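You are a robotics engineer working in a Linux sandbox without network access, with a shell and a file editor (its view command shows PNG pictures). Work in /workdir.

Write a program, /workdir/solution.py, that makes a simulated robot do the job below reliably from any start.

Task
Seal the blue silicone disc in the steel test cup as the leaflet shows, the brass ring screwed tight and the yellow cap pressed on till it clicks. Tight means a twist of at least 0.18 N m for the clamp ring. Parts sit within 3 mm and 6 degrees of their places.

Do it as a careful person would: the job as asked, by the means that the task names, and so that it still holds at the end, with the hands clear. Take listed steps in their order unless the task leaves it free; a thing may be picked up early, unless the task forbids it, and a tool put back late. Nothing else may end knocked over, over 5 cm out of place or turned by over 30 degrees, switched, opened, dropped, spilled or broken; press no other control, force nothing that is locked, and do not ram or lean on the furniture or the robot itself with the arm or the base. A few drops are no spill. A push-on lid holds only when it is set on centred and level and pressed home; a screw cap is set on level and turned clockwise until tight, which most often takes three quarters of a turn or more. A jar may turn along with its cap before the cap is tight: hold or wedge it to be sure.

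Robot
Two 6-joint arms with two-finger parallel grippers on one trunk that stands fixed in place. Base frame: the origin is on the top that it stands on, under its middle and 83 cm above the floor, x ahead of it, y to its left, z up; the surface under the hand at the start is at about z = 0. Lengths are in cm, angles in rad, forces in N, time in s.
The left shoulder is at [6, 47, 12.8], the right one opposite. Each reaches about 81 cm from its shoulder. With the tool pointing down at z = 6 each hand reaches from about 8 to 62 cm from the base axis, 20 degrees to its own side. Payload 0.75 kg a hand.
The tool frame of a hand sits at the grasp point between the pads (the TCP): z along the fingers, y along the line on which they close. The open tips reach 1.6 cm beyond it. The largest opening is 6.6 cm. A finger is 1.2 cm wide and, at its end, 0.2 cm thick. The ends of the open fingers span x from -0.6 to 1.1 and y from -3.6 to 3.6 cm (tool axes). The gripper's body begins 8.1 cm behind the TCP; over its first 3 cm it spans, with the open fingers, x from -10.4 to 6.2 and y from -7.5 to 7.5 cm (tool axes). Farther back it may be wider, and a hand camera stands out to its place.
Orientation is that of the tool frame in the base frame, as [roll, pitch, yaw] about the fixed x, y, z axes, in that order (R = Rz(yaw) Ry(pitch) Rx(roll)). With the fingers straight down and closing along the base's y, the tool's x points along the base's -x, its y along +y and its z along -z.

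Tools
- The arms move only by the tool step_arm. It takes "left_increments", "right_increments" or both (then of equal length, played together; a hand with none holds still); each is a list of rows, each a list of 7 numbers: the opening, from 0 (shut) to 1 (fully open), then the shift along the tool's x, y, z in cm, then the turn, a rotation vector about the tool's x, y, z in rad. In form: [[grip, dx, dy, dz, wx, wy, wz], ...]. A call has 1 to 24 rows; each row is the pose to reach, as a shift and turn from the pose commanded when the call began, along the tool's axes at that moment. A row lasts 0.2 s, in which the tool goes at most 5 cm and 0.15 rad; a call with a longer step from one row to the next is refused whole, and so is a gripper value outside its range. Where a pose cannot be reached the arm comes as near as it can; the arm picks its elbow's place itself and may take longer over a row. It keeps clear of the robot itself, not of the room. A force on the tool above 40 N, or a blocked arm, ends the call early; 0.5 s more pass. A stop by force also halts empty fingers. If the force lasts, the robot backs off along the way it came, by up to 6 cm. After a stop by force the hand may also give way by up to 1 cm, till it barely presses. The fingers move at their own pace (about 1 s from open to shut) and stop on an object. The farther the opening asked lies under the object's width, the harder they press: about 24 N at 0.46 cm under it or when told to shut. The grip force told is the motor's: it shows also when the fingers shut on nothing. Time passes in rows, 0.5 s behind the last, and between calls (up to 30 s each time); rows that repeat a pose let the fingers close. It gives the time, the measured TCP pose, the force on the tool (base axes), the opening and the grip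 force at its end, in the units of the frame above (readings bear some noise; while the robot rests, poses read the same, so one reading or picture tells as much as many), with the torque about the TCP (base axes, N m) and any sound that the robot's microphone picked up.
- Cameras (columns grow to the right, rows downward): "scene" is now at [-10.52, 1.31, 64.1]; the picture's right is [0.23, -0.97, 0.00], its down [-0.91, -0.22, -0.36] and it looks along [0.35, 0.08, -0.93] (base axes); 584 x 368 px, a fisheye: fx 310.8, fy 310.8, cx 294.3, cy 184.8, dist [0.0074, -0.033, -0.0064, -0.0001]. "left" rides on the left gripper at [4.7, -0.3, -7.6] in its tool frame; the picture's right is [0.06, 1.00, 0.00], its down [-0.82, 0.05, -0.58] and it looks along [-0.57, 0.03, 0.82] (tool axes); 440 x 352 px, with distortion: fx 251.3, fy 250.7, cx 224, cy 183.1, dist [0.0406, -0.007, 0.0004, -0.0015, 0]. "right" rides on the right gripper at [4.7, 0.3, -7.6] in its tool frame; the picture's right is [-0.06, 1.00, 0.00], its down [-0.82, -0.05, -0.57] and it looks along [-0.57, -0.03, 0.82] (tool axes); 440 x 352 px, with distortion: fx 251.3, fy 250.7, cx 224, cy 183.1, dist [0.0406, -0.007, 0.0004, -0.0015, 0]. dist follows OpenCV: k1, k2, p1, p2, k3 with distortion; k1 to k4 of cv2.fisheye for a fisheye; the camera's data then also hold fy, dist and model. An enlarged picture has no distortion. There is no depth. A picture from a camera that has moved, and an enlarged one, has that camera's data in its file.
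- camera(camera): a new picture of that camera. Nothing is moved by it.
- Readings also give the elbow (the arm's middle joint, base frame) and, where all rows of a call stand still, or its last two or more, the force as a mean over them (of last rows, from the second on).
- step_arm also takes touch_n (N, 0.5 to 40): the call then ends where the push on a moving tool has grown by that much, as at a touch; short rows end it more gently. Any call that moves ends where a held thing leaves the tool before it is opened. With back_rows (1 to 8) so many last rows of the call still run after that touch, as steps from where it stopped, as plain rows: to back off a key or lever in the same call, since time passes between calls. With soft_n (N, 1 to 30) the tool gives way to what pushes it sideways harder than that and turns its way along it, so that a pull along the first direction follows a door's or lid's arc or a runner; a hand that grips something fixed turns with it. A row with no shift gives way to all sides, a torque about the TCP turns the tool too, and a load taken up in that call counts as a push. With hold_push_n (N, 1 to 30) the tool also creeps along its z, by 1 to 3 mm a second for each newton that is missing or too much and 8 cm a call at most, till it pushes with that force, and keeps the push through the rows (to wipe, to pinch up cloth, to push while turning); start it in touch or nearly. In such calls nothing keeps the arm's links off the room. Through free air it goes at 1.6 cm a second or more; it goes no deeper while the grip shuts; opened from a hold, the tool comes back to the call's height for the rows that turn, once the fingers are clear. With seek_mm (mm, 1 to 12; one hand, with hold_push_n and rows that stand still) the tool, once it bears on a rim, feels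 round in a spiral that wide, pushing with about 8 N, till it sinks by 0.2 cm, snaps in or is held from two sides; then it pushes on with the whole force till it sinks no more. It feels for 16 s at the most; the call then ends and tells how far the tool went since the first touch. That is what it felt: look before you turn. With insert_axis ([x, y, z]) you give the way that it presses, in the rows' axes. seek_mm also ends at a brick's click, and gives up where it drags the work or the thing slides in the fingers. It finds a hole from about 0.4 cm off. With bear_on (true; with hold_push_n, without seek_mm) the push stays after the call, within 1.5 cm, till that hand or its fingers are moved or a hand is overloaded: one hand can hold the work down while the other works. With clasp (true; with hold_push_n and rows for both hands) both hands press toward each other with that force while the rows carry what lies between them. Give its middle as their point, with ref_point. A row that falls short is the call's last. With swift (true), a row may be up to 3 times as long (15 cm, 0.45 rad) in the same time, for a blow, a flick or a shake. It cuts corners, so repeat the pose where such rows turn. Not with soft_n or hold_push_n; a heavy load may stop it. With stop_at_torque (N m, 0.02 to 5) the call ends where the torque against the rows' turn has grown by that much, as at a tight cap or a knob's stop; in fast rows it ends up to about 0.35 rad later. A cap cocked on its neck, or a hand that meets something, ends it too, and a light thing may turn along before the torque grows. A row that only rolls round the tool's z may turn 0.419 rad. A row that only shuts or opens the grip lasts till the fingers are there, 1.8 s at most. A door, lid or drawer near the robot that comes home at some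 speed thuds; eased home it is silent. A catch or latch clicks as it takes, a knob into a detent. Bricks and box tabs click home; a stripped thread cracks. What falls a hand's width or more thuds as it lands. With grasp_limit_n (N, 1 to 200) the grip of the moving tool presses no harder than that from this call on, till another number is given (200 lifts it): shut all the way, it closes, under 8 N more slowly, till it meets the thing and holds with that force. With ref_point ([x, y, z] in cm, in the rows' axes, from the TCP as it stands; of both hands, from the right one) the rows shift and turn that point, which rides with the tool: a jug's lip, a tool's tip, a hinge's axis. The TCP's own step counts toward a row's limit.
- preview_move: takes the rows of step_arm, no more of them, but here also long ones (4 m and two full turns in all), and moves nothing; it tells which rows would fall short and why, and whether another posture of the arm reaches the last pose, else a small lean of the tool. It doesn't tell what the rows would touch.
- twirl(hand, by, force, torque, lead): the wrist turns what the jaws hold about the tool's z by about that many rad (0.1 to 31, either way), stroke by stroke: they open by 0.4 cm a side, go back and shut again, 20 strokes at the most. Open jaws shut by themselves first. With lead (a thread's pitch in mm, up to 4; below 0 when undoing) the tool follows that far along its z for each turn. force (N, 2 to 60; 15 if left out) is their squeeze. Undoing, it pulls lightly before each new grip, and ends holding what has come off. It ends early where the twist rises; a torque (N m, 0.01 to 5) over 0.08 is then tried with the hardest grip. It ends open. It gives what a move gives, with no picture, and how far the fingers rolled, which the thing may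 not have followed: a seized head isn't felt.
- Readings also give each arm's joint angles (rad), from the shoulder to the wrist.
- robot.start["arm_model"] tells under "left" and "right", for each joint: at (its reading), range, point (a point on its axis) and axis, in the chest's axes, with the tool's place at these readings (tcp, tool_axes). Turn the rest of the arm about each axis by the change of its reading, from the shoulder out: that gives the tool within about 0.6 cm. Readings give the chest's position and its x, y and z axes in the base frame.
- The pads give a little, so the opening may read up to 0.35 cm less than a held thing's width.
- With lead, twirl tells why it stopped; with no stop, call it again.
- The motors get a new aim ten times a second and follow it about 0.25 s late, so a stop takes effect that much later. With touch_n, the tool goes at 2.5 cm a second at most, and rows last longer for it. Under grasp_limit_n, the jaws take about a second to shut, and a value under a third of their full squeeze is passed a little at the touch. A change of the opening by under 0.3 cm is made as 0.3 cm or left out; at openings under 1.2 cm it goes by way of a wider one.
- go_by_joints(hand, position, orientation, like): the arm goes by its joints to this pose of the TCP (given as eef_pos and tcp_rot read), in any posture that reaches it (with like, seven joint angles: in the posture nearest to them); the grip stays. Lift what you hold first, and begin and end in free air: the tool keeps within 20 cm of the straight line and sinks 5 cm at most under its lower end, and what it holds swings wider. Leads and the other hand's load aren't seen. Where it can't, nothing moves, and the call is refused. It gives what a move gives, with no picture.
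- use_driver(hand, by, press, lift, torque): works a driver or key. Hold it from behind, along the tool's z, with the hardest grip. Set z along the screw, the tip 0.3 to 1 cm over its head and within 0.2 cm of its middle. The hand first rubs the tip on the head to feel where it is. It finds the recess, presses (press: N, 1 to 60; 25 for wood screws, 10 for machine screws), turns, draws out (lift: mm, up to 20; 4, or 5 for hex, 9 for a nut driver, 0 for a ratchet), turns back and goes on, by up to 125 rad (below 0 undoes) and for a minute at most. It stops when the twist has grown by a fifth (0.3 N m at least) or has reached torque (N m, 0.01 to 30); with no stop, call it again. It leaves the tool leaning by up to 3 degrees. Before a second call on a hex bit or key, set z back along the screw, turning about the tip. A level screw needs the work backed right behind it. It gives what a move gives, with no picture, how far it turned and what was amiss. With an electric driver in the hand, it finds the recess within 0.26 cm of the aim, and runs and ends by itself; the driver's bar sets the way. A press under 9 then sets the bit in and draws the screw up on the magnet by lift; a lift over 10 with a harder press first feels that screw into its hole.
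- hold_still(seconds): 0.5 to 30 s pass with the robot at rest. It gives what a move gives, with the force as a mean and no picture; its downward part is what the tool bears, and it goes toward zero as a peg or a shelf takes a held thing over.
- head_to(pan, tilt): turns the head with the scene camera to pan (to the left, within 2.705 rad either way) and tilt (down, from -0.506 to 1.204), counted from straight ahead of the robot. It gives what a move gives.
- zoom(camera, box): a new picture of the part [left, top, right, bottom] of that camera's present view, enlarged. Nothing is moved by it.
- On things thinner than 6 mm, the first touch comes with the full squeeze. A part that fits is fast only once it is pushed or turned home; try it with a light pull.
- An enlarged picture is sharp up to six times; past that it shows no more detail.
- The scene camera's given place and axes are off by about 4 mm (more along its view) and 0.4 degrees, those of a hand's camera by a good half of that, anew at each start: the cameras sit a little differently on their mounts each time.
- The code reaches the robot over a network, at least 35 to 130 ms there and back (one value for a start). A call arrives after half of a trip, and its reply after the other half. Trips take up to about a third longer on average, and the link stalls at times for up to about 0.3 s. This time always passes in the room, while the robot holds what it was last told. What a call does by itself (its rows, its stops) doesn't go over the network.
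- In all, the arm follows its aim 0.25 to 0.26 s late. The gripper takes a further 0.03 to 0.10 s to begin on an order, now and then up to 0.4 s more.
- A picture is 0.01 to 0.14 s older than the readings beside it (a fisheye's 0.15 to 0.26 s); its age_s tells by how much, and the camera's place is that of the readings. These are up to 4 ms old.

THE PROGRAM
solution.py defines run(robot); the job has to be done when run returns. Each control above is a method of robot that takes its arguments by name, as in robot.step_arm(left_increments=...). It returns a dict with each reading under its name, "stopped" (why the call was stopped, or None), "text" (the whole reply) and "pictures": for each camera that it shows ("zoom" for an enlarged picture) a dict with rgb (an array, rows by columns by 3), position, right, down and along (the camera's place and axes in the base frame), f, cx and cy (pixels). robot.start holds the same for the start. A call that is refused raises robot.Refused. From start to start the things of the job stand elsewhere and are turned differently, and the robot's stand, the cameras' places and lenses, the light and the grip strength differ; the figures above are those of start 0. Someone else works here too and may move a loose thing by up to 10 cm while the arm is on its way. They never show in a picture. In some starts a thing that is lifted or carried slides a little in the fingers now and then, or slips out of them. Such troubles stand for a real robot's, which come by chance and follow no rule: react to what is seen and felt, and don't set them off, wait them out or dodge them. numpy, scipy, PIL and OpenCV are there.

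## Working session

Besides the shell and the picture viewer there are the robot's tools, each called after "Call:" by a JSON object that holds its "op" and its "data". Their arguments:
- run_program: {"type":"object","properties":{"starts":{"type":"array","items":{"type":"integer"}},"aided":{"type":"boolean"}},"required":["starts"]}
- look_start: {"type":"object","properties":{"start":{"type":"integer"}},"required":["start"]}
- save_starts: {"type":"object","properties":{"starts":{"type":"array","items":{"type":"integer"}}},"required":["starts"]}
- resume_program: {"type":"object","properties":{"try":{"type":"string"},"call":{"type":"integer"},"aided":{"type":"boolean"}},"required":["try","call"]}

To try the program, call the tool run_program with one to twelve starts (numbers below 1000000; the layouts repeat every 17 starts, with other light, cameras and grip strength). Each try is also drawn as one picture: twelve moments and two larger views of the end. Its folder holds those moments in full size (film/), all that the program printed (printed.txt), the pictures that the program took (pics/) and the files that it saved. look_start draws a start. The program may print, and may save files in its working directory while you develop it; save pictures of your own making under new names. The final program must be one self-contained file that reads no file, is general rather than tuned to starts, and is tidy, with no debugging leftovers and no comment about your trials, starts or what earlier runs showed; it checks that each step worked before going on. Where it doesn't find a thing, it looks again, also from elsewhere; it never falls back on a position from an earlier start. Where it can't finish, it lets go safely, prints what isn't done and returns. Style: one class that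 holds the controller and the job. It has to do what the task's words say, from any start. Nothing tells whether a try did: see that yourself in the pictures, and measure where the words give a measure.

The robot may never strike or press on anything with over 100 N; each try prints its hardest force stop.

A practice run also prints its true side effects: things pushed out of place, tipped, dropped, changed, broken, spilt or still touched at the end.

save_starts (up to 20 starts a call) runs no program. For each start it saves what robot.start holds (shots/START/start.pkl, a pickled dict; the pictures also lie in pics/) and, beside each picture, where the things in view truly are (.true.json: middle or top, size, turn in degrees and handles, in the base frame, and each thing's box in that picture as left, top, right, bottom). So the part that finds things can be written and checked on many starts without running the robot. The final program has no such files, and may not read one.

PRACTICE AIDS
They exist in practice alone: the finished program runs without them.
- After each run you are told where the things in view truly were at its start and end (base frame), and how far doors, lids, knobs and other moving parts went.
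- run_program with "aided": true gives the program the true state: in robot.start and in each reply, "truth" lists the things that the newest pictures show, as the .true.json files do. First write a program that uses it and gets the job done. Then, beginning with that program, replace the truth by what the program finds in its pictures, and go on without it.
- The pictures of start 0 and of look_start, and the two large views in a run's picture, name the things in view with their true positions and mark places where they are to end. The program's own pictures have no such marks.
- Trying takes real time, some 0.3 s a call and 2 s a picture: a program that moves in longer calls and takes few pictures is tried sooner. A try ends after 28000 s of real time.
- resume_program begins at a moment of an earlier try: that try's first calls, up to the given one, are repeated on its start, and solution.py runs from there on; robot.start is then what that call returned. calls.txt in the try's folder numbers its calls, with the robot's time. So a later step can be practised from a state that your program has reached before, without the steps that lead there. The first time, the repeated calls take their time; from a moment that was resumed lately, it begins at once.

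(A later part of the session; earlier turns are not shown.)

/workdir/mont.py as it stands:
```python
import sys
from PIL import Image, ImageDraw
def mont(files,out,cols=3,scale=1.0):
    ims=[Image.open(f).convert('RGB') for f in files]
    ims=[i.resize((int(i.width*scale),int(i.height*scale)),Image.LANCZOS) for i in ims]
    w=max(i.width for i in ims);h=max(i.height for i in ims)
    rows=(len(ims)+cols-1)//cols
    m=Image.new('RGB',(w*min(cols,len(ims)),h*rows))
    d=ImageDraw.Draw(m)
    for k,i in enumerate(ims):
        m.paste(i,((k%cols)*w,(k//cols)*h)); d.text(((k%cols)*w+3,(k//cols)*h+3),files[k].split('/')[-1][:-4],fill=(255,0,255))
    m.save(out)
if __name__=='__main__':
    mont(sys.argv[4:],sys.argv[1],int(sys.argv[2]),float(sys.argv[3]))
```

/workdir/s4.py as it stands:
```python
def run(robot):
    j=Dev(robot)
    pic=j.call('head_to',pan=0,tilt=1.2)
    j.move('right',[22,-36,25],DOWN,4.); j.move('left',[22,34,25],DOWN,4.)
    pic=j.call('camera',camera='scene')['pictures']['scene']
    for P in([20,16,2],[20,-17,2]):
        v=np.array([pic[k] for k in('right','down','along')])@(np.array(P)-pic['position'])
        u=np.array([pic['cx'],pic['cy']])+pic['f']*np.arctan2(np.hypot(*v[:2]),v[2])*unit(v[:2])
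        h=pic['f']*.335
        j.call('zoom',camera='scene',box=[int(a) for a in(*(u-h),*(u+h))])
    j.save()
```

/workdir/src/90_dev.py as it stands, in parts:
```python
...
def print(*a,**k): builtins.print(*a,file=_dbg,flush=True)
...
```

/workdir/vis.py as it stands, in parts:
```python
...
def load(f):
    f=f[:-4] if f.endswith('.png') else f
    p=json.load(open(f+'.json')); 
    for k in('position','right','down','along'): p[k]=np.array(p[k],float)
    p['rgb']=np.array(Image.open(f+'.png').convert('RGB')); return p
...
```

```bash
cd /workdir; cat src/90_dev.py; cat lg.sh; cat off.py
```

```text
import pickle,builtins,base64
RESUME=None
_dbg=open('dbg.txt','w')
def print(*a,**k): builtins.print(*a,file=_dbg,flush=True)
np.set_printoptions(suppress=True,precision=2,linewidth=200)
class Dev(Job):
    def __init__(s,robot):
        s.log=[]; s.n=0; s.truth={}
        s.states={}; s.idents=[]
        if RESUME:
            s.__dict__.update(pickle.loads(base64.b64decode(RESUME))); s.robot=robot; s.tiles=[]
            if 'left_eef_pos' in robot.start: s.state=robot.start
        else: super().__init__(robot)
        s.note(robot.start,'start',{})
    def note(s,r,name,kw):
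        for t in r.get('truth',[]) or []: s.truth[t['name']]=t
        s.log.append(dict(n=s.n,name=name,kw=kw,cmd=dict(s.aim),r={k:v for k,v in r.items() if k!='pictures'},pics={c:{k:v for k,v in p.items() if k!='rgb'} for c,p in r.get('pictures',{}).items()}))
    def call(s,name,**kw):
        s.states[s.n]=pickle.dumps({k:({a:b for a,b in v.items() if a!='pictures'} if k=='state' else v) for k,v in s.__dict__.items() if k not in('robot','log','states','truth','idents','tiles')})
        r=super().call(name,**kw); s.n+=1; s.note(r,name,kw)
        if r.get('stopped'): print(s.n,'STOPPED',r['stopped'])
        return r
    def save(s):
        pickle.dump(s.log,open('log.pkl','wb')); pickle.dump(s.states,open('states.pkl','wb')); pickle.dump(s.idents,open('idents.pkl','wb'))
    def tr(s,*names):
        T=next(e['r']['truth'] for e in s.log[::-1] if e['r'].get('truth')) if any(e['r'].get('truth') for e in s.log) else []
        return [(t['name'],t['centre'],t.get('yaw'),t.get('tilt')) for t in T if any(n in t['name'] for n in names)]
    def identify(s,view,name,centre,normal,spreads,edges=None):
        fit=super().identify(view,name,centre,normal,spreads,edges); p,R=s.tool(s.hand)
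        print(s.n,f'{s.state["time"]:.0f}s',name,'OK' if fit.found else 'NO','q%.2f s%.2f'%(fit.quality,fit.seen),'tool',R.T@(fit.centre-p)-TIP,'tilt',np.degrees(fit.normal[:2]).round(1),'at',fit.centre,'d',fit.centre-centre)
        s.idents.append(dict(n=s.n,name=name,centre=centre,normal=normal,spreads=spreads,edges=edges,fit=fit,place=view.place,axes=view.axes,free=np.packbits(view.free),hand=s.hand))
        im=np.clip(view.rgb,0,255).astype(np.uint8); im[view.free==0]=im[view.free==0]*0.8+[0,30,0]
        P,_=s.rims(edges or EDGES[name],view,fit.centre,fit.normal,48)
        for u,w in project(view,fit.centre+P@tilt_to(fit.normal).T): cv2.circle(im,(int(round(u)),int(round(w))),0,(255,0,0),-1)
        cv2.imwrite(f'v{s.n:03d}_{name[:4]}.jpg',im[...,::-1],[1,90])
        return fit
    def find(s,name,*a):
        c=super().find(name,*a); print(s.n,'FIND',name,c); return c
    def free_spot(s,*a):
        c=super().free_spot(*a); print(s.n,'SPOT',c); return c
    def feel(s,reading,count=3):
        v=super().feel(reading,count)
        if 'finger' in reading: print(s.n,' feel %.2f'%v)
        return v
    def jaws(s,o,f=200.,rows=1):
        super().jaws(o,f,rows)
        if o<4.3 : print(s.n,' jaws',round(o,2),f,'->',s.state[s.hand+'_opening'],s.state[s.hand+'_finger_force'])
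    def fit_part(s,name):
        print(s.n,'=====',name); super().fit_part(name); print('TRUTH',s.tr('cup',name[:4]))
def run(robot):
    j=Dev(robot)
    try: main(j)
    finally: j.save()
def main(j): j.run()
#!/bin/bash
# lg.sh run [from to]: compact log
sed -E 's/\[ +/[/g; s/ +\]/]/g; s/  +/ /g; s/; the commanded pose.*//; s/ at \[[^]]*\] d / d/; s/np.float64//g; s/([0-9]\.[0-9]{2})[0-9]+/\1/g' runs/$1/dbg.txt | awk -v a=${2:-0} -v b=${3:-9999} '{ if ($1 ~ /^[0-9]+$/) n=$1; if (n>=a && n<=b) print }' | cut -c1-${W:-170}
import sys,glob,json,pickle,numpy as np,cv2
from PIL import Image
import vis
src=''.join(open(f).read() for f in sorted(glob.glob('/workdir/src/[0-8]*.py')))
exec(compile(src,'src','exec'))
J=Job.__new__(Job)
def view(f):
    p=vis.load(f); v=J.prepare(p); v.raw=p['rgb']; return v
def draw(v,edges,c,n,S=2,col=(255,0,0),im=None):
    if im is None: im=cv2.resize(v.raw,None,fx=S,fy=S,interpolation=cv2.INTER_CUBIC)
    P,_=J.rims(edges,v,c,n)
    for u,w in project(v,c+P@tilt_to(n).T): cv2.circle(im,(int((u+.5)*S),int((w+.5)*S)),1,col,-1)
    return im
def sheet(ims,out='pics/a.png',cols=4):
    h=max(i.shape[0] for i in ims);w=max(i.shape[1] for i in ims); m=np.zeros((h*((len(ims)+cols-1)//cols),w*min(cols,len(ims)),3),np.uint8)
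    for k,i in enumerate(ims): m[k//cols*h:k//cols*h+i.shape[0],k%cols*w:k%cols*w+i.shape[1]]=i
    Image.fromarray(m).save(out)
np.set_printoptions(suppress=True,precision=3,linewidth=200)
```

View /workdir/start0/pics/000_scene.png

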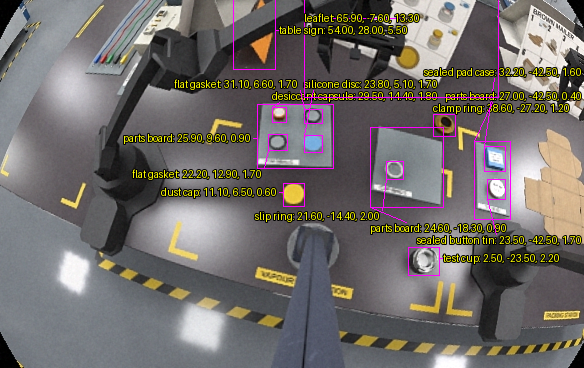

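```bash
cd /workdir; ls runs | tail -20; ls runs/040_start28 | head -30; ./lg.sh 040_start28 | head -150; cat g2.py; cat tab.py
```

```text
037_start13
038_start13
039_start17
039_start18
039_start19
039_start20
039_start22
039_start24
039_start25
039_start28
039_start29
039_start31
039_start32
039_start33
040_start22
040_start28
041_start22
042_start22
043_start22
044_start22
calls.txt
dbg.txt
film
film.png
idents.pkl
log.pkl
pics
printed.txt
solution.py
states.pkl
v016_cup.jpg
v018_cup.jpg
v020_cup.jpg
v022_cup.jpg
v026_cup.jpg
v029_cup.jpg
v033_cup.jpg
v043_cup.jpg
v045_cup.jpg
v047_caps.jpg
v049_caps.jpg
v051_caps.jpg
v054_caps.jpg
v057_caps.jpg
v057_cup.jpg
v065_caps.jpg
v065_cup.jpg
v069_caps.jpg
v069_cup.jpg
v072_gask.jpg
0 ===== capsule
6 FIND cup [9.72 2.01 4.4]
6 SPOT [18. -4.4 4.4]
14 FIND cup [9.75 2.1 4.4]
16 18s cup OK q0.93 s1.00 tool [0.28 -0.33 4.05] tilt [-0.7 -0.2] d[-0.25 -0.36 -0.24]
18 21s cup OK q0.90 s1.00 tool [-0.2 0.04 2.37] tilt [0. -0.] d[-0.01 0.02 -0.01]
20 23s cup OK q0.90 s1.00 tool [-0.14 -0.1 3.6] tilt [0. 0.] d[0.03 -0.02 0.01]
22 25s cup OK q0.89 s1.00 tool [-0.04 -0.06 0.88] tilt [-0.2 -0.] d[-0.01 -0. -0.01]
26 30s cup OK q0.81 s0.77 tool [0.02 -0.02 -2.35] tilt [-0.2 -0.1] d[0.01 0.02 -0.02]
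27 jaws 0.0 20.0 -> 5.3 17.2
29 35s cup OK q0.78 s0.58 tool [0.02 0.01 -2.35] tilt [-0.2 -0.4] d[0. 0.01 -0.]
33 42s cup OK q0.83 s0.57 tool [0.02 0.01 -2.35] tilt [-0.3 0.1] d[0. -0. 0.]
41 FIND capsule [30.69 11.91 2.8]
41 FIND cup [18.08 -4.26 4.4]
43 62s cup OK q0.89 s1.00 tool [-0.07 -0.24 3.92] tilt [0.1 0.] d[-0.05 -0.06 -0.01]
45 65s cup OK q0.82 s1.00 tool [-0.21 0.26 2.18] tilt [0. -0.1] d[-0.01 -0.01 0.02]
47 68s capsule OK q0.77 s1.00 tool [-0.34 -0.03 3.9] tilt [-0.3 -0.2] d[0.29 -0.03 -0.03]
49 71s capsule OK q0.78 s1.00 tool [0.1 0.05 0.84] tilt [-0.1 -0.2] d[0.01 0.03 0.]
51 73s capsule OK q0.82 s1.00 tool [-0.03 -0.03 -0.68] tilt [0.1 -0.2] d[-0.03 -0.03 0.]
52 jaws 0.0 6.0 -> 2.87 7.2
54 78s capsule OK q0.84 s0.80 tool [-0.08 0.01 -0.78] tilt [-0.2 -0.2] d[0.08 0.01 0.02]
57 84s capsule OK q0.79 s0.80 tool [-0.08 0.01 -0.77] tilt [-0.8 -0.8] d[0.01 -0. -0.01]
57 84s cup OK q0.91 s0.70 tool [-0.16 -0.19 3.44] tilt [-0. -0.] d[-0. -0.01 -0.03]
65 95s capsule OK q0.79 s0.80 tool [-0.07 0.01 -0.79] tilt [0.1 -0.7] d[-0.01 -0. 0.01]
65 95s cup OK q0.92 s0.73 tool [-0.12 0.06 0.21] tilt [0. 0.] d[0.01 0.01 0.]
66 jaws 3.7 200.0 -> 3.67 0.1
69 100s cup OK q0.94 s1.00 tool [0.11 -0.11 2.13] tilt [-0. -0.] d[-0. -0.02 0.02]
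69 100s capsule OK q0.81 s1.00 tool [0.17 -0.09 3.75] tilt [-1.6 0.2] d[-0.06 0.02 -0.22]
TRUTH [('test cup', [18.0, -4.6, 2.2], 122.0, 0), ('desiccant capsule', [17.9, -4.6, 2.0], -103.0, 0)]
69 ===== gasket
69 FIND gasket [23.58 14.31 1.8]
72 106s gasket OK q0.99 s1.00 tool [-0.31 -0.05 3.88] tilt [-0.2 -0.] d[0.26 0.02 0.]
74 108s gasket OK q0.94 s1.00 tool [-0. 0.02 0.82] tilt [-0.1 -0.2] d[0.01 0.03 0.]
80 115s gasket OK q0.86 s1.00 tool [0.02 -0.03 -0.46] tilt [0.2 -0.1] d[0.03 -0.02 0.01]
82 jaws 4.2 200.0 -> 4.18 0.4
85 feel 0.40
87 122s gasket OK q0.74 s0.83 tool [0.05 0. -0.35] tilt [1.2 -0.9] d[0.04 0. 0.01]
90 128s gasket OK q0.75 s0.83 tool [0.08 0. -0.36] tilt [-0.4 -1.1] d[-0.03 -0. 0.01]
90 128s cup OK q0.92 s0.60 tool [0.24 0.04 1.84] tilt [-0. -0.] d[-0.01 -0. -0.]
98 139s gasket OK q0.65 s0.85 tool [0.16 -0.03 -0.35] tilt [-0.8 -2.7] d[-0.08 -0.03 -0.01]
98 139s cup OK q0.84 s0.49 tool [0.04 -0.03 0.08] tilt [-0.1 -0.] d[0.02 0.02 0.]
103 145s gasket OK q0.76 s0.83 tool [0.07 0. -0.29] tilt [0.1 -1.5] d[0.08 0.04 -0.06]
103 145s cup OK q0.84 s0.57 tool [0.15 0.02 0.25] tilt [0. -0.] d[-0.02 0.02 -0.]
107 150s cup OK q0.93 s1.00 tool [0.04 -0.02 2.39] tilt [-0. 0.] d[-0.01 -0.03 0.]
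107 150s gasket OK q0.69 s1.00 tool [0.05 -0.02 2.49] tilt [-0. -0.1] d[-0.01 -0. 0.81]
NOT SEATED
TRUTH [('test cup', [18.0, -4.6, 2.2], 122.0, 0), ('flat gasket', [18.0, -4.6, 3.4], -108.0, 0), ('flat gasket', [28.2, 4.0, 1.7], -109.0, 0)]
107 ===== disc
107 FIND disc [21.05 6.74 1.8]
110 154s disc OK q0.97 s1.00 tool [-0.25 0. 4.03] tilt [0. -0.1] d[0.16 0.02 -0.04]
112 156s disc OK q0.91 s1.00 tool [-0.08 0.12 0.72] tilt [-0.1 -0.] d[-0.01 0.02 0.03]
116 161s disc OK q0.77 s1.00 tool [0. 0.02 -0.33] tilt [-0.4 -0.1] d[0.01 -0.01 0.]
117 jaws 0.0 3.0 -> 4.16 2.2
119 166s disc OK q0.95 s0.78 tool [0. 0.01 -0.33] tilt [-0.3 -0.1] d[-0.01 0.01 0.01]
122 171s disc OK q0.86 s0.77 tool [0.03 0.01 -0.36] tilt [-1.3 -0.4] d[-0.03 -0. 0.03]
122 171s cup OK q0.86 s0.59 tool [0.07 0.17 1.95] tilt [-0. -0.] d[0. 0. 0.]
129 180s disc OK q0.92 s0.77 tool [0.04 0. -0.36] tilt [-1.7 -0.8] d[-0.01 -0. -0.]
129 180s cup OK q0.77 s0.54 tool [0.02 -0.01 0.15] tilt [-0. 0.] d[0.02 0.02 -0.01]
133 185s cup OK q0.88 s1.00 tool [0. 0.02 2.04] tilt [0. -0.] d[-0.04 -0.01 -0.01]
133 185s disc OK q0.97 s1.00 tool [0.07 0.01 2.07] tilt [-1.2 -0.2] d[-0.06 -0.01 0.67]
NOT SEATED
TRUTH [('test cup', [18.0, -4.6, 2.2], 122.0, 0), ('silicone disc', [18.1, -4.6, 3.6], -109.0, 0)]
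133 ===== gasket
133 FIND gasket [28.04 4.29 1.8]
136 190s gasket OK q0.96 s1.00 tool [-0.51 0.01 3.87] tilt [-0.2 -0.] d[0.24 0.04 -0.04]
138 192s gasket OK q0.92 s1.00 tool [-0.09 0.03 0.76] tilt [-0.2 -0.1] d[0.01 -0. -0.02]
141 195s gasket OK q0.83 s1.00 tool [-0.04 -0.06 -0.42] tilt [0.1 -0.2] d[0.01 0. 0.04]
143 jaws 4.2 200.0 -> 4.18 0.4
146 feel 0.43
148 201s gasket OK q0.74 s0.83 tool [-0.05 0.01 -0.38] tilt [0.4 -0.4] d[-0. 0.01 0.]
151 207s gasket OK q0.73 s0.83 tool [-0.02 0. -0.4] tilt [-0.8 0.1] d[-0.03 -0.01 0.01]
151 207s cup OK q0.93 s0.59 tool [-0. 0.27 2.21] tilt [-0. -0.] d[0.04 -0.01 0.03]
156 213s gasket OK q0.75 s0.83 tool [-0.03 -0. -0.4] tilt [-0.5 -0.8] d[0.01 -0. 0.]
156 213s cup OK q0.84 s0.55 tool [-0.01 0.03 0.13] tilt [-0.1 -0.] d[0. -0. -0.01]
160 218s cup OK q0.89 s1.00 tool [-0.02 0.06 1.85] tilt [0. 0.1] d[-0.02 -0.02 0.]
160 218s gasket OK q0.70 s1.00 tool [0.05 0.02 2.02] tilt [-5.5 -1.4] d[-0.07 -0.04 0.32]
NOT SEATED
TRUTH [('test cup', [18.0, -4.6, 2.2], 122.0, 0), ('flat gasket', [18.0, -4.6, 3.4], -108.0, 0), ('flat gasket', [18.0, -4.6, 3.8], -109.0, 0)]
160 ===== slip ring
160 FIND slip ring [21.91 -15.43 2.3]
169 FIND cup [18.02 -4.11 4.4]
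171 233s cup OK q0.90 s0.91 tool [1.02 0.71 3.8] tilt [-0.1 -2.6] d[-0.87 0.69 0.02]
173 236s cup OK q0.91 s1.00 tool [-0. 0.03 2.18] tilt [0.1 0.] d[-0.03 -0.02 0.05]
175 239s slip ring OK q0.91 s1.00 tool [-0.22 -0.03 4.3] tilt [-0.3 0.1] d[0.2 -0.01 -0.]
177 241s slip ring OK q0.91 s1.00 tool [0.11 0.22 0.77] tilt [-0.5 0.1] d[-0.03 0.02 -0.01]
179 243s slip ring OK q0.89 s1.00 tool [-0.01 0.03 -0.61] tilt [-0.6 0.1] d[-0.02 -0.02 0.02]
180 jaws 0.0 3.0 -> 4.15 3.4
182 248s slip ring OK q0.87 s0.90 tool [0.04 -0. -0.6] tilt [-0.8 -0.2] d[-0.04 -0. -0.]
185 253s slip ring OK q0.95 s0.90 tool [0.05 -0.01 -0.58] tilt [-0.8 -0.1] d[-0.01 -0. -0.02]
185 253s cup OK q0.93 s0.57 tool [0.04 0.11 1.99] tilt [-0. -0.] d[0.03 -0. 0.01]
195 266s slip ring OK q0.94 s0.90 tool [0.05 -0.01 -0.58] tilt [-0.2 -0.3] d[-0. -0. 0.01]
195 266s cup OK q0.95 s0.52 tool [0.06 -0.05 0.19] tilt [0. 0.] d[-0.03 0. -0.01]
199 271s cup OK q0.94 s1.00 tool [-0.06 -0.02 2.09] tilt [0. -0.1] d[0.02 0.02 0.02]
199 271s slip ring OK q0.93 s1.00 tool [-0.06 -0.03 1.92] tilt [-0.4 0.] d[0. -0.01 0.01]
TRUTH [('test cup', [18.0, -4.6, 2.2], 122.0, 0), ('slip ring', [18.0, -4.6, 4.2], -77.0, 0)]
199 ===== clamp ring
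199 FIND clamp ring [36.36 -23.73 2.7]
201 277s clamp ring OK q0.89 s1.00 tool [-1.08 -0.96 4.03] tilt [8.6 1.] d[0.87 -0.61 0.09]
203 280s clamp ring OK q0.88 s1.00 tool [0.05 -0.05 1.78] tilt [8.4 1.3] d[0.01 0.04 -0.11]
205 282s clamp ring OK q0.87 s0.99 tool [0.03 0.07 0.71] tilt [8.3 1.4] d[-0.01 -0.04 -0.01]
207 285s clamp ring OK q0.91 s0.95 tool [-0.38 0.1 -0.71] tilt [8.3 1.4] d[-0.05 0.01 0.]
208 jaws 0.0 200.0 -> 3.78 27.7
210 289s clamp ring OK q0.92 s0.80 tool [-0.38 -0.01 -0.7] tilt [8.1 1.1] d[-0.01 -0.01 0.01]
213 297s clamp ring OK q0.75 s0.79 tool [-0.38 -0.01 -0.71] tilt [-0.6 0.5] d[-0. 0. 0.01]
213 297s cup OK q0.96 s0.45 tool [-0.08 0.07 3.59] tilt [0. 0.] d[-0.04 -0.05 0.]
223 310s clamp ring OK q0.86 s0.79 tool [-0.38 -0.01 -0.71] tilt [-0.1 0.2] d[-0. -0. -0.]
223 310s cup NO q0.72 s0.19 tool [-0.4 0.07 2.07] tilt [0. -0.] d[0.02 0.04 0.]
STROKE 1.69 0.11 [1.6, 3.8, 14.0]
235 328s clamp ring OK q0.89 s1.00 tool [-0.51 0.09 0.33] tilt [-0.1 0.] d[0.1 0.14 -0.08]
237 jaws 0.0 200.0 -> 3.78 28.3
RING over rim [0.33 0.23 1.93]
STROKE 5.88 0.15 [-0.2, 2.6, 11.6]
247 351s clamp ring OK q0.87 s1.00 tool [-0.46 0.08 0.43] tilt [-0.1 0.1] d[0.07 -0.02 -0.32]
250 jaws 0.0 200.0 -> 3.78 28.1
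RING over rim [0.34 0.13 1.72]
STROKE 5.88 0.09 [0.8, 2.2, 12.0]
260 374s clamp ring OK q0.88 s1.00 tool [-0.48 0.05 0.33] tilt [-0.1 0.1] d[0.1 0.12 -0.2]
262 jaws 0.0 200.0 -> 3.78 28.0
RING over rim [0.36 0.12 1.55]
264 STOPPED stopped in row 24 (right hand): the torque grew by the amount asked
STROKE 5.87 -0.00 [0.8, 1.2, 1.8]
CONFIRM 0.33 [(0.11), (0.15), (0.09)] [-0.9, -1.9, 24.4]
278 407s clamp ring OK q0.84 s1.00 tool [-0.13 -0.16 2.1] tilt [-0.2 0.] d[0.05 -0.13 -0.04]
TRUTH [('test cup', [18.0, -4.9, 2.2], 98.0, 0), ('clamp ring', [18.0, -4.9, 4.6], -83.0, 0)]
278 ===== cap
278 FIND cap [24.96 -26.77 1.6]
281 414s cap OK q0.73 s1.00 tool [-0.43 -0.1 3.5] tilt [-1.3 0.6] d[0.33 -0.25 0.43]
283 416s cap OK q0.64 s1.00 tool [-0.16 0.05 1.63] tilt [-1.1 0.9] d[0.02 0.02 -0.03]
285 418s cap OK q0.74 s1.00 tool [0.12 -0.1 0.84] tilt [-1.1 1.1] d[-0.04 0.01 -0.03]
287 420s cap OK q0.78 s1.00 tool [0.06 0.01 -0.72] tilt [-0.9 0.6] d[0.02 0.02 -0.]
288 jaws 0.0 8.0 -> 4.56 7.2
290 425s cap OK q0.76 s0.80 tool [0.06 0. -0.73] tilt [-0.9 1.1] d[-0. 0. 0.02]
293 433s cap OK q0.76 s0.80 tool [0.07 0. -0.77] tilt [-1.5 1.5] d[-0.01 0. 0.04]
293 433s clamp ring NO q0.98 s0.16 tool [-0.06 0.34 2.33] tilt [0. 0.] d[0.01 0.01 0.]
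SETBACK the clamp ring is not where it was seen
298 FIND clamp ring [17.9 -4.58 5.8]
301 446s cap OK q0.77 s0.80 tool [0.06 -0. -0.77] tilt [-1.6 1.4] d[0. -0. -0.01]
301 446s clamp ring NO q0.10 s0.47 tool [0.85 0.66 2.32] tilt [0. -0.] d[-0.88 0.64 -0.02]
SETBACK the clamp ring is not where it was seen
306 FIND clamp ring [17.9 -4.58 5.8]
309 459s cap OK q0.79 s0.80 tool [0.07 -0. -0.75] tilt [-1.5 0.8] d[-0. 0. -0.01]
309 459s clamp ring NO q0.91 s0.20 tool [0.07 0.03 2.5] tilt [-0. 0.] d[0.08 0.18 0.02]
SETBACK the clamp ring is not where it was seen
314 FIND clamp ring [17.9 -4.58 5.8]
317 472s cap OK q0.74 s0.80 tool [0.06 0. -0.75] tilt [-1.5 0.7] d[0. 0. -0.]
317 472s clamp ring NO q0.95 s0.19 tool [0.04 0.07 2.5] tilt [0. 0.] d[0.08 0.19 0.03]
SETBACK the clamp ring is not where it was seen
322 FIND clamp ring [17.9 -4.58 5.8]
325 484s cap OK q0.70 s0.79 tool [0.08 0. -0.76] tilt [-1.3 1.] d[-0.01 0. 0.01]
325 484s clamp ring NO q0.89 s0.22 tool [0.06 0.35 2.46] tilt [0. -0.] d[0.11 0.17 0.01]
def main(j):
    h='left'; j.fetch('gasket'); t=np.array([27.,4,.2])+j.offset[h]
    j.go(j.tip()+1.5*UP); j.go(t+3*UP,DOWN); j.go(t+.2*UP,DOWN,pace=1); j.let_go(); j.go(j.tip()+1.2*UP,DOWN)
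    f=j.see('gasket',t,UP,(.4,.15,.015))[1]; assert f.found
    def rep(tag):
        F=j.feel('finger_force',2); o=j.state['left_opening']; j.look(h)
        print('REP',j.n,tag,o,'%.1f'%F,j.tip()-f.centre,j.state['left_force'],j.tr('gask'))
    for force in(3,200,8):
        j.jaws(1.6); goal=f.centre+[0,1.85,0]
        j.go(goal+.3*UP,DOWN,pace=.7); j.settle(goal+.3*UP,.1,.1)
        j.go(goal-.3*UP,DOWN,pace=.3); rep('down')
        j.jaws(0,force,3); rep('shut')
        t=j.tip(); j.go(t+.6*UP,DOWN,pace=.5); rep('lift')
        j.call('hold_still',seconds=10); rep('wait')
        j.go(t+4*UP,DOWN); j.go(t+.3*UP,DOWN); rep('moved')
        j.jaws(1.6); j.go(t+1.6*UP,DOWN); j.go(t+1.6*UP-[0,1.85,0],DOWN); j.jaws(5.4); f=j.see('gasket',f.centre,UP,(.5,.15,.015))[1]; assert f.found
import json,pickle
for s in range(17):
    st=pickle.load(open(f'shots/{s}/start.pkl','rb'))
    th={}
    for c in ['scene','left','right']:
        for t in json.load(open(f'shots/{s}/pics/000_{c}.true.json'))['things']:
            th[(t['name'],tuple(t['centre']))]=t
    print('---',s,st['left_eef_pos'],st['right_eef_pos'],st['head pan, tilt'],st['pictures']['scene']['position'],st['chest position'])
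    for k in sorted(th):
        t=th[k]; print('   ',t['name'],t['centre'],t['size'],t['yaw'],t['foot_top_z'])
```

```bash
cd /workdir; R=runs/040_start28; ls $R/pics | tr '\n' ' '; python3 mont.py pics/a.png 3 1 $R/v069_caps.jpg $R/v107_gask.jpg $R/v133_disc.jpg $R/v160_gask.jpg $R/v199_slip.jpg $R/v293_clam.jpg; cat vis.py | head -20
```

```text
000_left.json 000_left.png 000_right.json 000_right.png 000_scene.json 000_scene.png 005_scene.json 005_scene.png 006_zoom.json 006_zoom.png 007_zoom.json 007_zoom.png 009_scene.json 009_scene.png 010_zoom.json 010_zoom.png 011_zoom.json 011_zoom.png 012_zoom.json 012_zoom.png 013_zoom.json 013_zoom.png 014_zoom.json 014_zoom.png 015_zoom.json 015_zoom.png 018_zoom.json 018_zoom.png 020_zoom.json 020_zoom.png 022_zoom.json 022_zoom.png 025_zoom.json 025_zoom.png 030_zoom.json 030_zoom.png 033_zoom.json 033_zoom.png 038_zoom.json 038_zoom.png 046_scene.json 046_scene.png 047_zoom.json 047_zoom.png 048_zoom.json 048_zoom.png 051_zoom.json 051_zoom.png 053_zoom.json 053_zoom.png 056_zoom.json 056_zoom.png 058_zoom.json 058_zoom.png 060_zoom.json 060_zoom.png 064_zoom.json 064_zoom.png 068_zoom.json 068_zoom.png 078_zoom.json 078_zoom.png 082_zoom.json 082_zoom.png 086_zoom.json 086_zoom.png 088_zoom.json 088_zoom.png 095_zoom.json 095_zoom.png 103_zoom.json 103_zoom.png 107_zoom.json 107_zoom.png 117_zoom.json 117_zoom.png 122_zoom.json 122_zoom.png 127_zoom.json 127_zoom.png 130_zoom.json 130_zoom.png 133_zoom.json 133_zoom.png 137_zoom.json 137_zoom.png 141_zoom.json 141_zoom.png 144_zoom.json 144_zoom.png 152_zoom.json 152_zoom.png 156_zoom.json 156_zoom.png 160_zoom.json 160_zoom.png 162_zoom.json 162_zoom.png 165_zoom.json 165_zoom.png 173_zoom.json 173_zoom.png 176_zoom.json 176_zoom.png 182_zoom.json 182_zoom.png 186_zoom.json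 186_zoom.png 190_scene.json 190_scene.png 191_zoom.json 191_zoom.png 192_zoom.json 192_zoom.png 193_zoom.json 193_zoom.png 194_zoom.json 194_zoom.png 195_zoom.json 195_zoom.png 196_zoom.json 196_zoom.png 198_zoom.json 198_zoom.png 200_zoom.json 200_zoom.png 203_zoom.json 203_zoom.png 205_zoom.json 205_zoom.png 207_zoom.json 207_zoom.png 210_zoom.json 210_zoom.png 214_zoom.json 214_zoom.png 224_zoom.json 224_zoom.png 229_zoom.json 229_zoom.png 231_zoom.json 231_zoom.png 233_zoom.json 233_zoom.png 236_zoom.json 236_zoom.png 238_zoom.json 238_zoom.png 241_zoom.json 241_zoom.png 244_zoom.json 244_zoom.png 255_zoom.json 255_zoom.png 268_zoom.json 268_zoom.png 282_zoom.json 282_zoom.png 296_zoom.json 296_zoom.png 315_zoom.json 315_zoom.png 319_zoom.json 319_zoom.png 321_zoom.json 321_zoom.png 323_zoom.json 323_zoom.png 325_zoom.json 325_zoom.png 328_zoom.json 328_zoom.png 331_zoom.json 331_zoom.png 335_scene.json 335_scene.png 336_zoom.json 336_zoom.png 337_zoom.json 337_zoom.png 340_zoom.json 340_zoom.png 343_scene.json 343_scene.png 344_zoom.json 344_zoom.png 345_zoom.json 345_zoom.png 348_zoom.json 348_zoom.png 351_scene.json 351_scene.png 352_zoom.json 352_zoom.png 353_zoom.json 353_zoom.png 356_zoom.json 356_zoom.png 359_scene.json 359_scene.png 360_zoom.json 360_zoom.png 361_zoom.json 361_zoom.png 364_zoom.json 364_zoom.png 367_scene.json 367_scene.png 368_zoom.json 368_zoom.png 369_zoom.json 369_zoom.png 372_zoom.json 372_zoom.png import numpy as np, cv2, json
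from scipy.spatial.transform import Rotation as Rot
from scipy.optimize import minimize, least_squares
from scipy import ndimage as ndi
from PIL import Image
np.set_printoptions(suppress=True,precision=3,linewidth=180)
def load(f):
    f=f[:-4] if f.endswith('.png') else f
    p=json.load(open(f+'.json')); 
    for k in('position','right','down','along'): p[k]=np.array(p[k],float)
    p['rgb']=np.array(Image.open(f+'.png').convert('RGB')); return p
def axes(p): return np.array([p['right'],p['down'],p['along']])
def project(p,P):
    v=(np.asarray(P)-p['position'])@axes(p).T
    return np.stack([p['cx']+p['f']*v[...,0]/v[...,2],p['cy']+p['f']*v[...,1]/v[...,2]],-1)
def ray(p,u,v): 
    d=np.array([(u-p['cx'])/p['f'],(v-p['cy'])/p['f'],1])@axes(p); return d/np.linalg.norm(d)
def circ(pose,r,z,t):
    R=Rot.from_rotvec([pose[3],pose[4],0]).as_matrix()
    return pose[:3]+np.stack([r*np.cos(t),r*np.sin(t),z+0*t],-1)@R.T
```

View /workdir/pics/a.png

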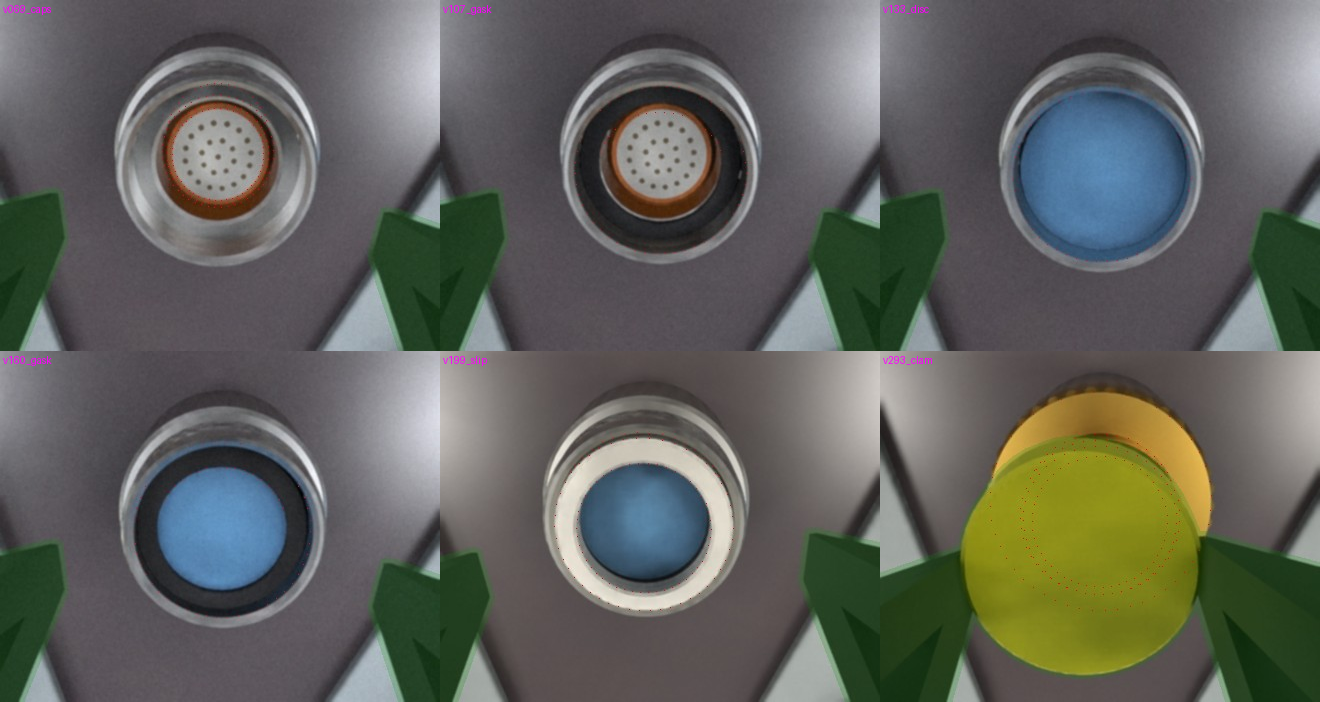

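```bash
cd /workdir; python3 - <<'P'
import pickle
L=pickle.load(open('runs/038_start13/log.pkl','rb'))
for e in L:
    r=e['r']
    if 'snap' in str(r.get('text','')).lower() or 'click' in str(r.get('text','')).lower():
        print(e['n'],{k:v for k,v in r.items() if k not in('text','truth') and not k.startswith(('left_j','right_j','chest'))})
print(L[-1]['r'].keys())
P
grep -n "heard\|sound" src_v0/*.py q4.py s4.py | head; cat runs/040_start28/printed.txt | head; ./lg.sh 040_start22 | grep -v " cup OK" | sed -n 8,60p
```

```text
373 {'stopped': None, 'time': 530.8, 'left_eef_pos': [21.79, 34.0, 25.35], 'left_tcp_rot': [-3.117, 0.007, 3.135], 'left_force': [-0.2, 0.0, -0.2], 'left_wrist_torque': [0.01, 0.01, -0.01], 'left_opening': 4.86, 'left_finger_force': 0.0, 'left_elbow': [-1.61, 53.09, 41.81], 'right_eef_pos': [19.94, 0.54, 7.16], 'right_tcp_rot': [3.124, -0.012, 3.14], 'right_force': [0.5, -0.9, 19.2], 'right_wrist_torque': [0.07, 0.09, 0.11], 'right_opening': 4.49, 'right_finger_force': 30.9, 'right_elbow': [11.9, -27.41, 35.48], "right joints allow a turn about the tool's z of": [1.745, -4.189], 'head pan, tilt': [-0.002, 1.201], 'heard': 'snap', 'stops so far': '2, the hardest at 42 N'}
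dict_keys(['stopped', 'text', '1.96 times; it has an f, cx and cy of its own', 'truth'])
q4.py:12:        print(j.n,tag,'tcp',j.pose(h)[0],'F',s[h+'_force'],'Tz',s[h+'_wrist_torque'][2],'lag %.0f'%(lag*1e3),'q6 %.2f'%s[h+'_joint angles'][6],s[h+'_opening'],[t[1:] for t in T],(T[1][2]-T[0][2])%360 if len(T)>1 else '',{k:v for k,v in s.items() if 'sound' in k or 'hear' in k or 'micro' in k})
30 jaws 0.0 6.0 -> 2.88 4.7
32 41s capsule OK q0.85 s0.81 tool [0.05 0.02 -0.74] tilt [-0.8 0.3] d[-0. 0.02 0.02]
35 48s capsule OK q0.83 s0.81 tool [0.05 0.02 -0.74] tilt [-1.3 -0.7] d[-0. 0. 0.]
39 54s capsule OK q0.79 s0.81 tool [0.06 0.02 -0.75] tilt [-0.6 -0.3] d[-0. -0. 0.01]
45 61s capsule OK q0.84 s0.81 tool [0.05 0.02 -0.75] tilt [-0.7 -0.6] d[0. -0. -0.]
46 jaws 3.7 200.0 -> 3.67 0.0
49 65s capsule OK q0.77 s1.00 tool [0.05 0.14 3.7] tilt [-1. -0.] d[-0. 0.03 -0.21]
TRUTH [('test cup', [17.4, 2.8, 2.2], -23.0, 0), ('desiccant capsule', [17.4, 2.8, 2.0], -83.0, 0)]
49 ===== gasket
49 FIND gasket [29.77 17.89 1.8]
52 72s gasket OK q1.00 s1.00 tool [-0.25 0.07 3.83] tilt [-0.2 0.1] d[0.26 0.1 -0.03]
54 74s gasket OK q0.96 s1.00 tool [-0.24 0.03 0.8] tilt [-0.4 0.] d[0.03 0.03 0.01]
58 78s gasket OK q0.80 s1.00 tool [-0.05 0. -0.47] tilt [-0.2 -0.] d[-0.01 -0.02 0.03]
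60 jaws 4.2 200.0 -> 4.18 0.0
62 jaws 4.16 200.0 -> 4.18 0.0
64 jaws 4.2 200.0 -> 4.18 0.0
66 jaws 4.16 200.0 -> 4.18 0.0
68 jaws 4.1 1.0 -> 4.15 2.1
72 93s gasket OK q0.85 s1.00 tool [-0.01 0.07 -0.36] tilt [-0.2 -0.1] d[0.05 0.02 -0.01]
74 jaws 4.2 200.0 -> 4.2 0.8
77 feel 1.27
79 jaws 4.16 200.0 -> 4.2 0.1
82 feel 0.27
84 109s gasket OK q0.90 s0.83 tool [-0.08 0.01 -0.28] tilt [-0.5 0.2] d[-0.05 0.02 -0.03]
87 115s gasket NO q0.14 s0.90 tool [0.12 -0.21 -0.21] tilt [-1.5 0.1] d[-0.2 -0.22 -0.07]
87 115s gasket NO q0.39 s0.93 tool [0.7 -0.27 -0.1] tilt [8.1 5.8] d[-0.78 -0.28 -0.19]
SETBACK the gasket is not in the fingers
93 FIND cup [17.3 2.59 4.4]
93 FIND gasket [20.63 23.94 1.8]
101 FIND cup [17.34 2.76 4.4]
108 140s gasket OK q1.00 s1.00 tool [-0.44 0.15 4.2] tilt [-0.2 0.1] d[0.39 0.33 -0.05]
110 142s gasket OK q0.98 s1.00 tool [-0.09 0.13 0.73] tilt [-0.3 -0.] d[0.02 -0.01 0.04]
114 147s gasket OK q0.86 s1.00 tool [-0.05 0.06 -0.39] tilt [-0.3 -0.1] d[-0.01 0.04 -0.01]
116 jaws 4.2 200.0 -> 4.2 0.1
119 feel 0.20
121 jaws 4.16 200.0 -> 4.2 0.1
124 feel 0.23
126 162s gasket OK q0.82 s0.85 tool [0.1 0.01 -0.33] tilt [-0.8 0.3] d[0.03 0.01 0.06]
129 169s gasket NO q0.16 s0.85 tool [0.24 -0.1 -0.29] tilt [-1.2 -1.] d[-0.14 -0.11 -0.04]
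129 169s gasket NO q0.42 s0.94 tool [0.87 -0.08 -0.13] tilt [3.3 12.3] d[-0.77 -0.09 -0.21]
SETBACK the gasket is not in the fingers
135 FIND cup [17.19 2.68 4.4]
135 FIND gasket [21.06 24.09 1.8]
143 FIND cup [17.34 2.76 4.4]
150 194s gasket OK q0.61 s1.00 tool [-0.33 0.21 4.49] tilt [0.5 0.3] d[0.36 0.2 -0.29]
152 196s gasket OK q0.54 s1.00 tool [0.05 -0.37 0.73] tilt [1.1 0.6] d[0.05 0.02 0.02]
154 198s gasket OK q0.48 s1.00 tool [-0.01 -0.05 -0.42] tilt [0.5 0.3] d[-0. 0.01 -0.04]
156 jaws 4.2 200.0 -> 4.2 0.1
159 feel 0.03
161 jaws 4.16 200.0 -> 4.2 0.0
163 jaws 4.2 200.0 -> 4.2 0.1
166 feel 0.03
168 jaws 4.16 200.0 -> 4.2 0.0
```

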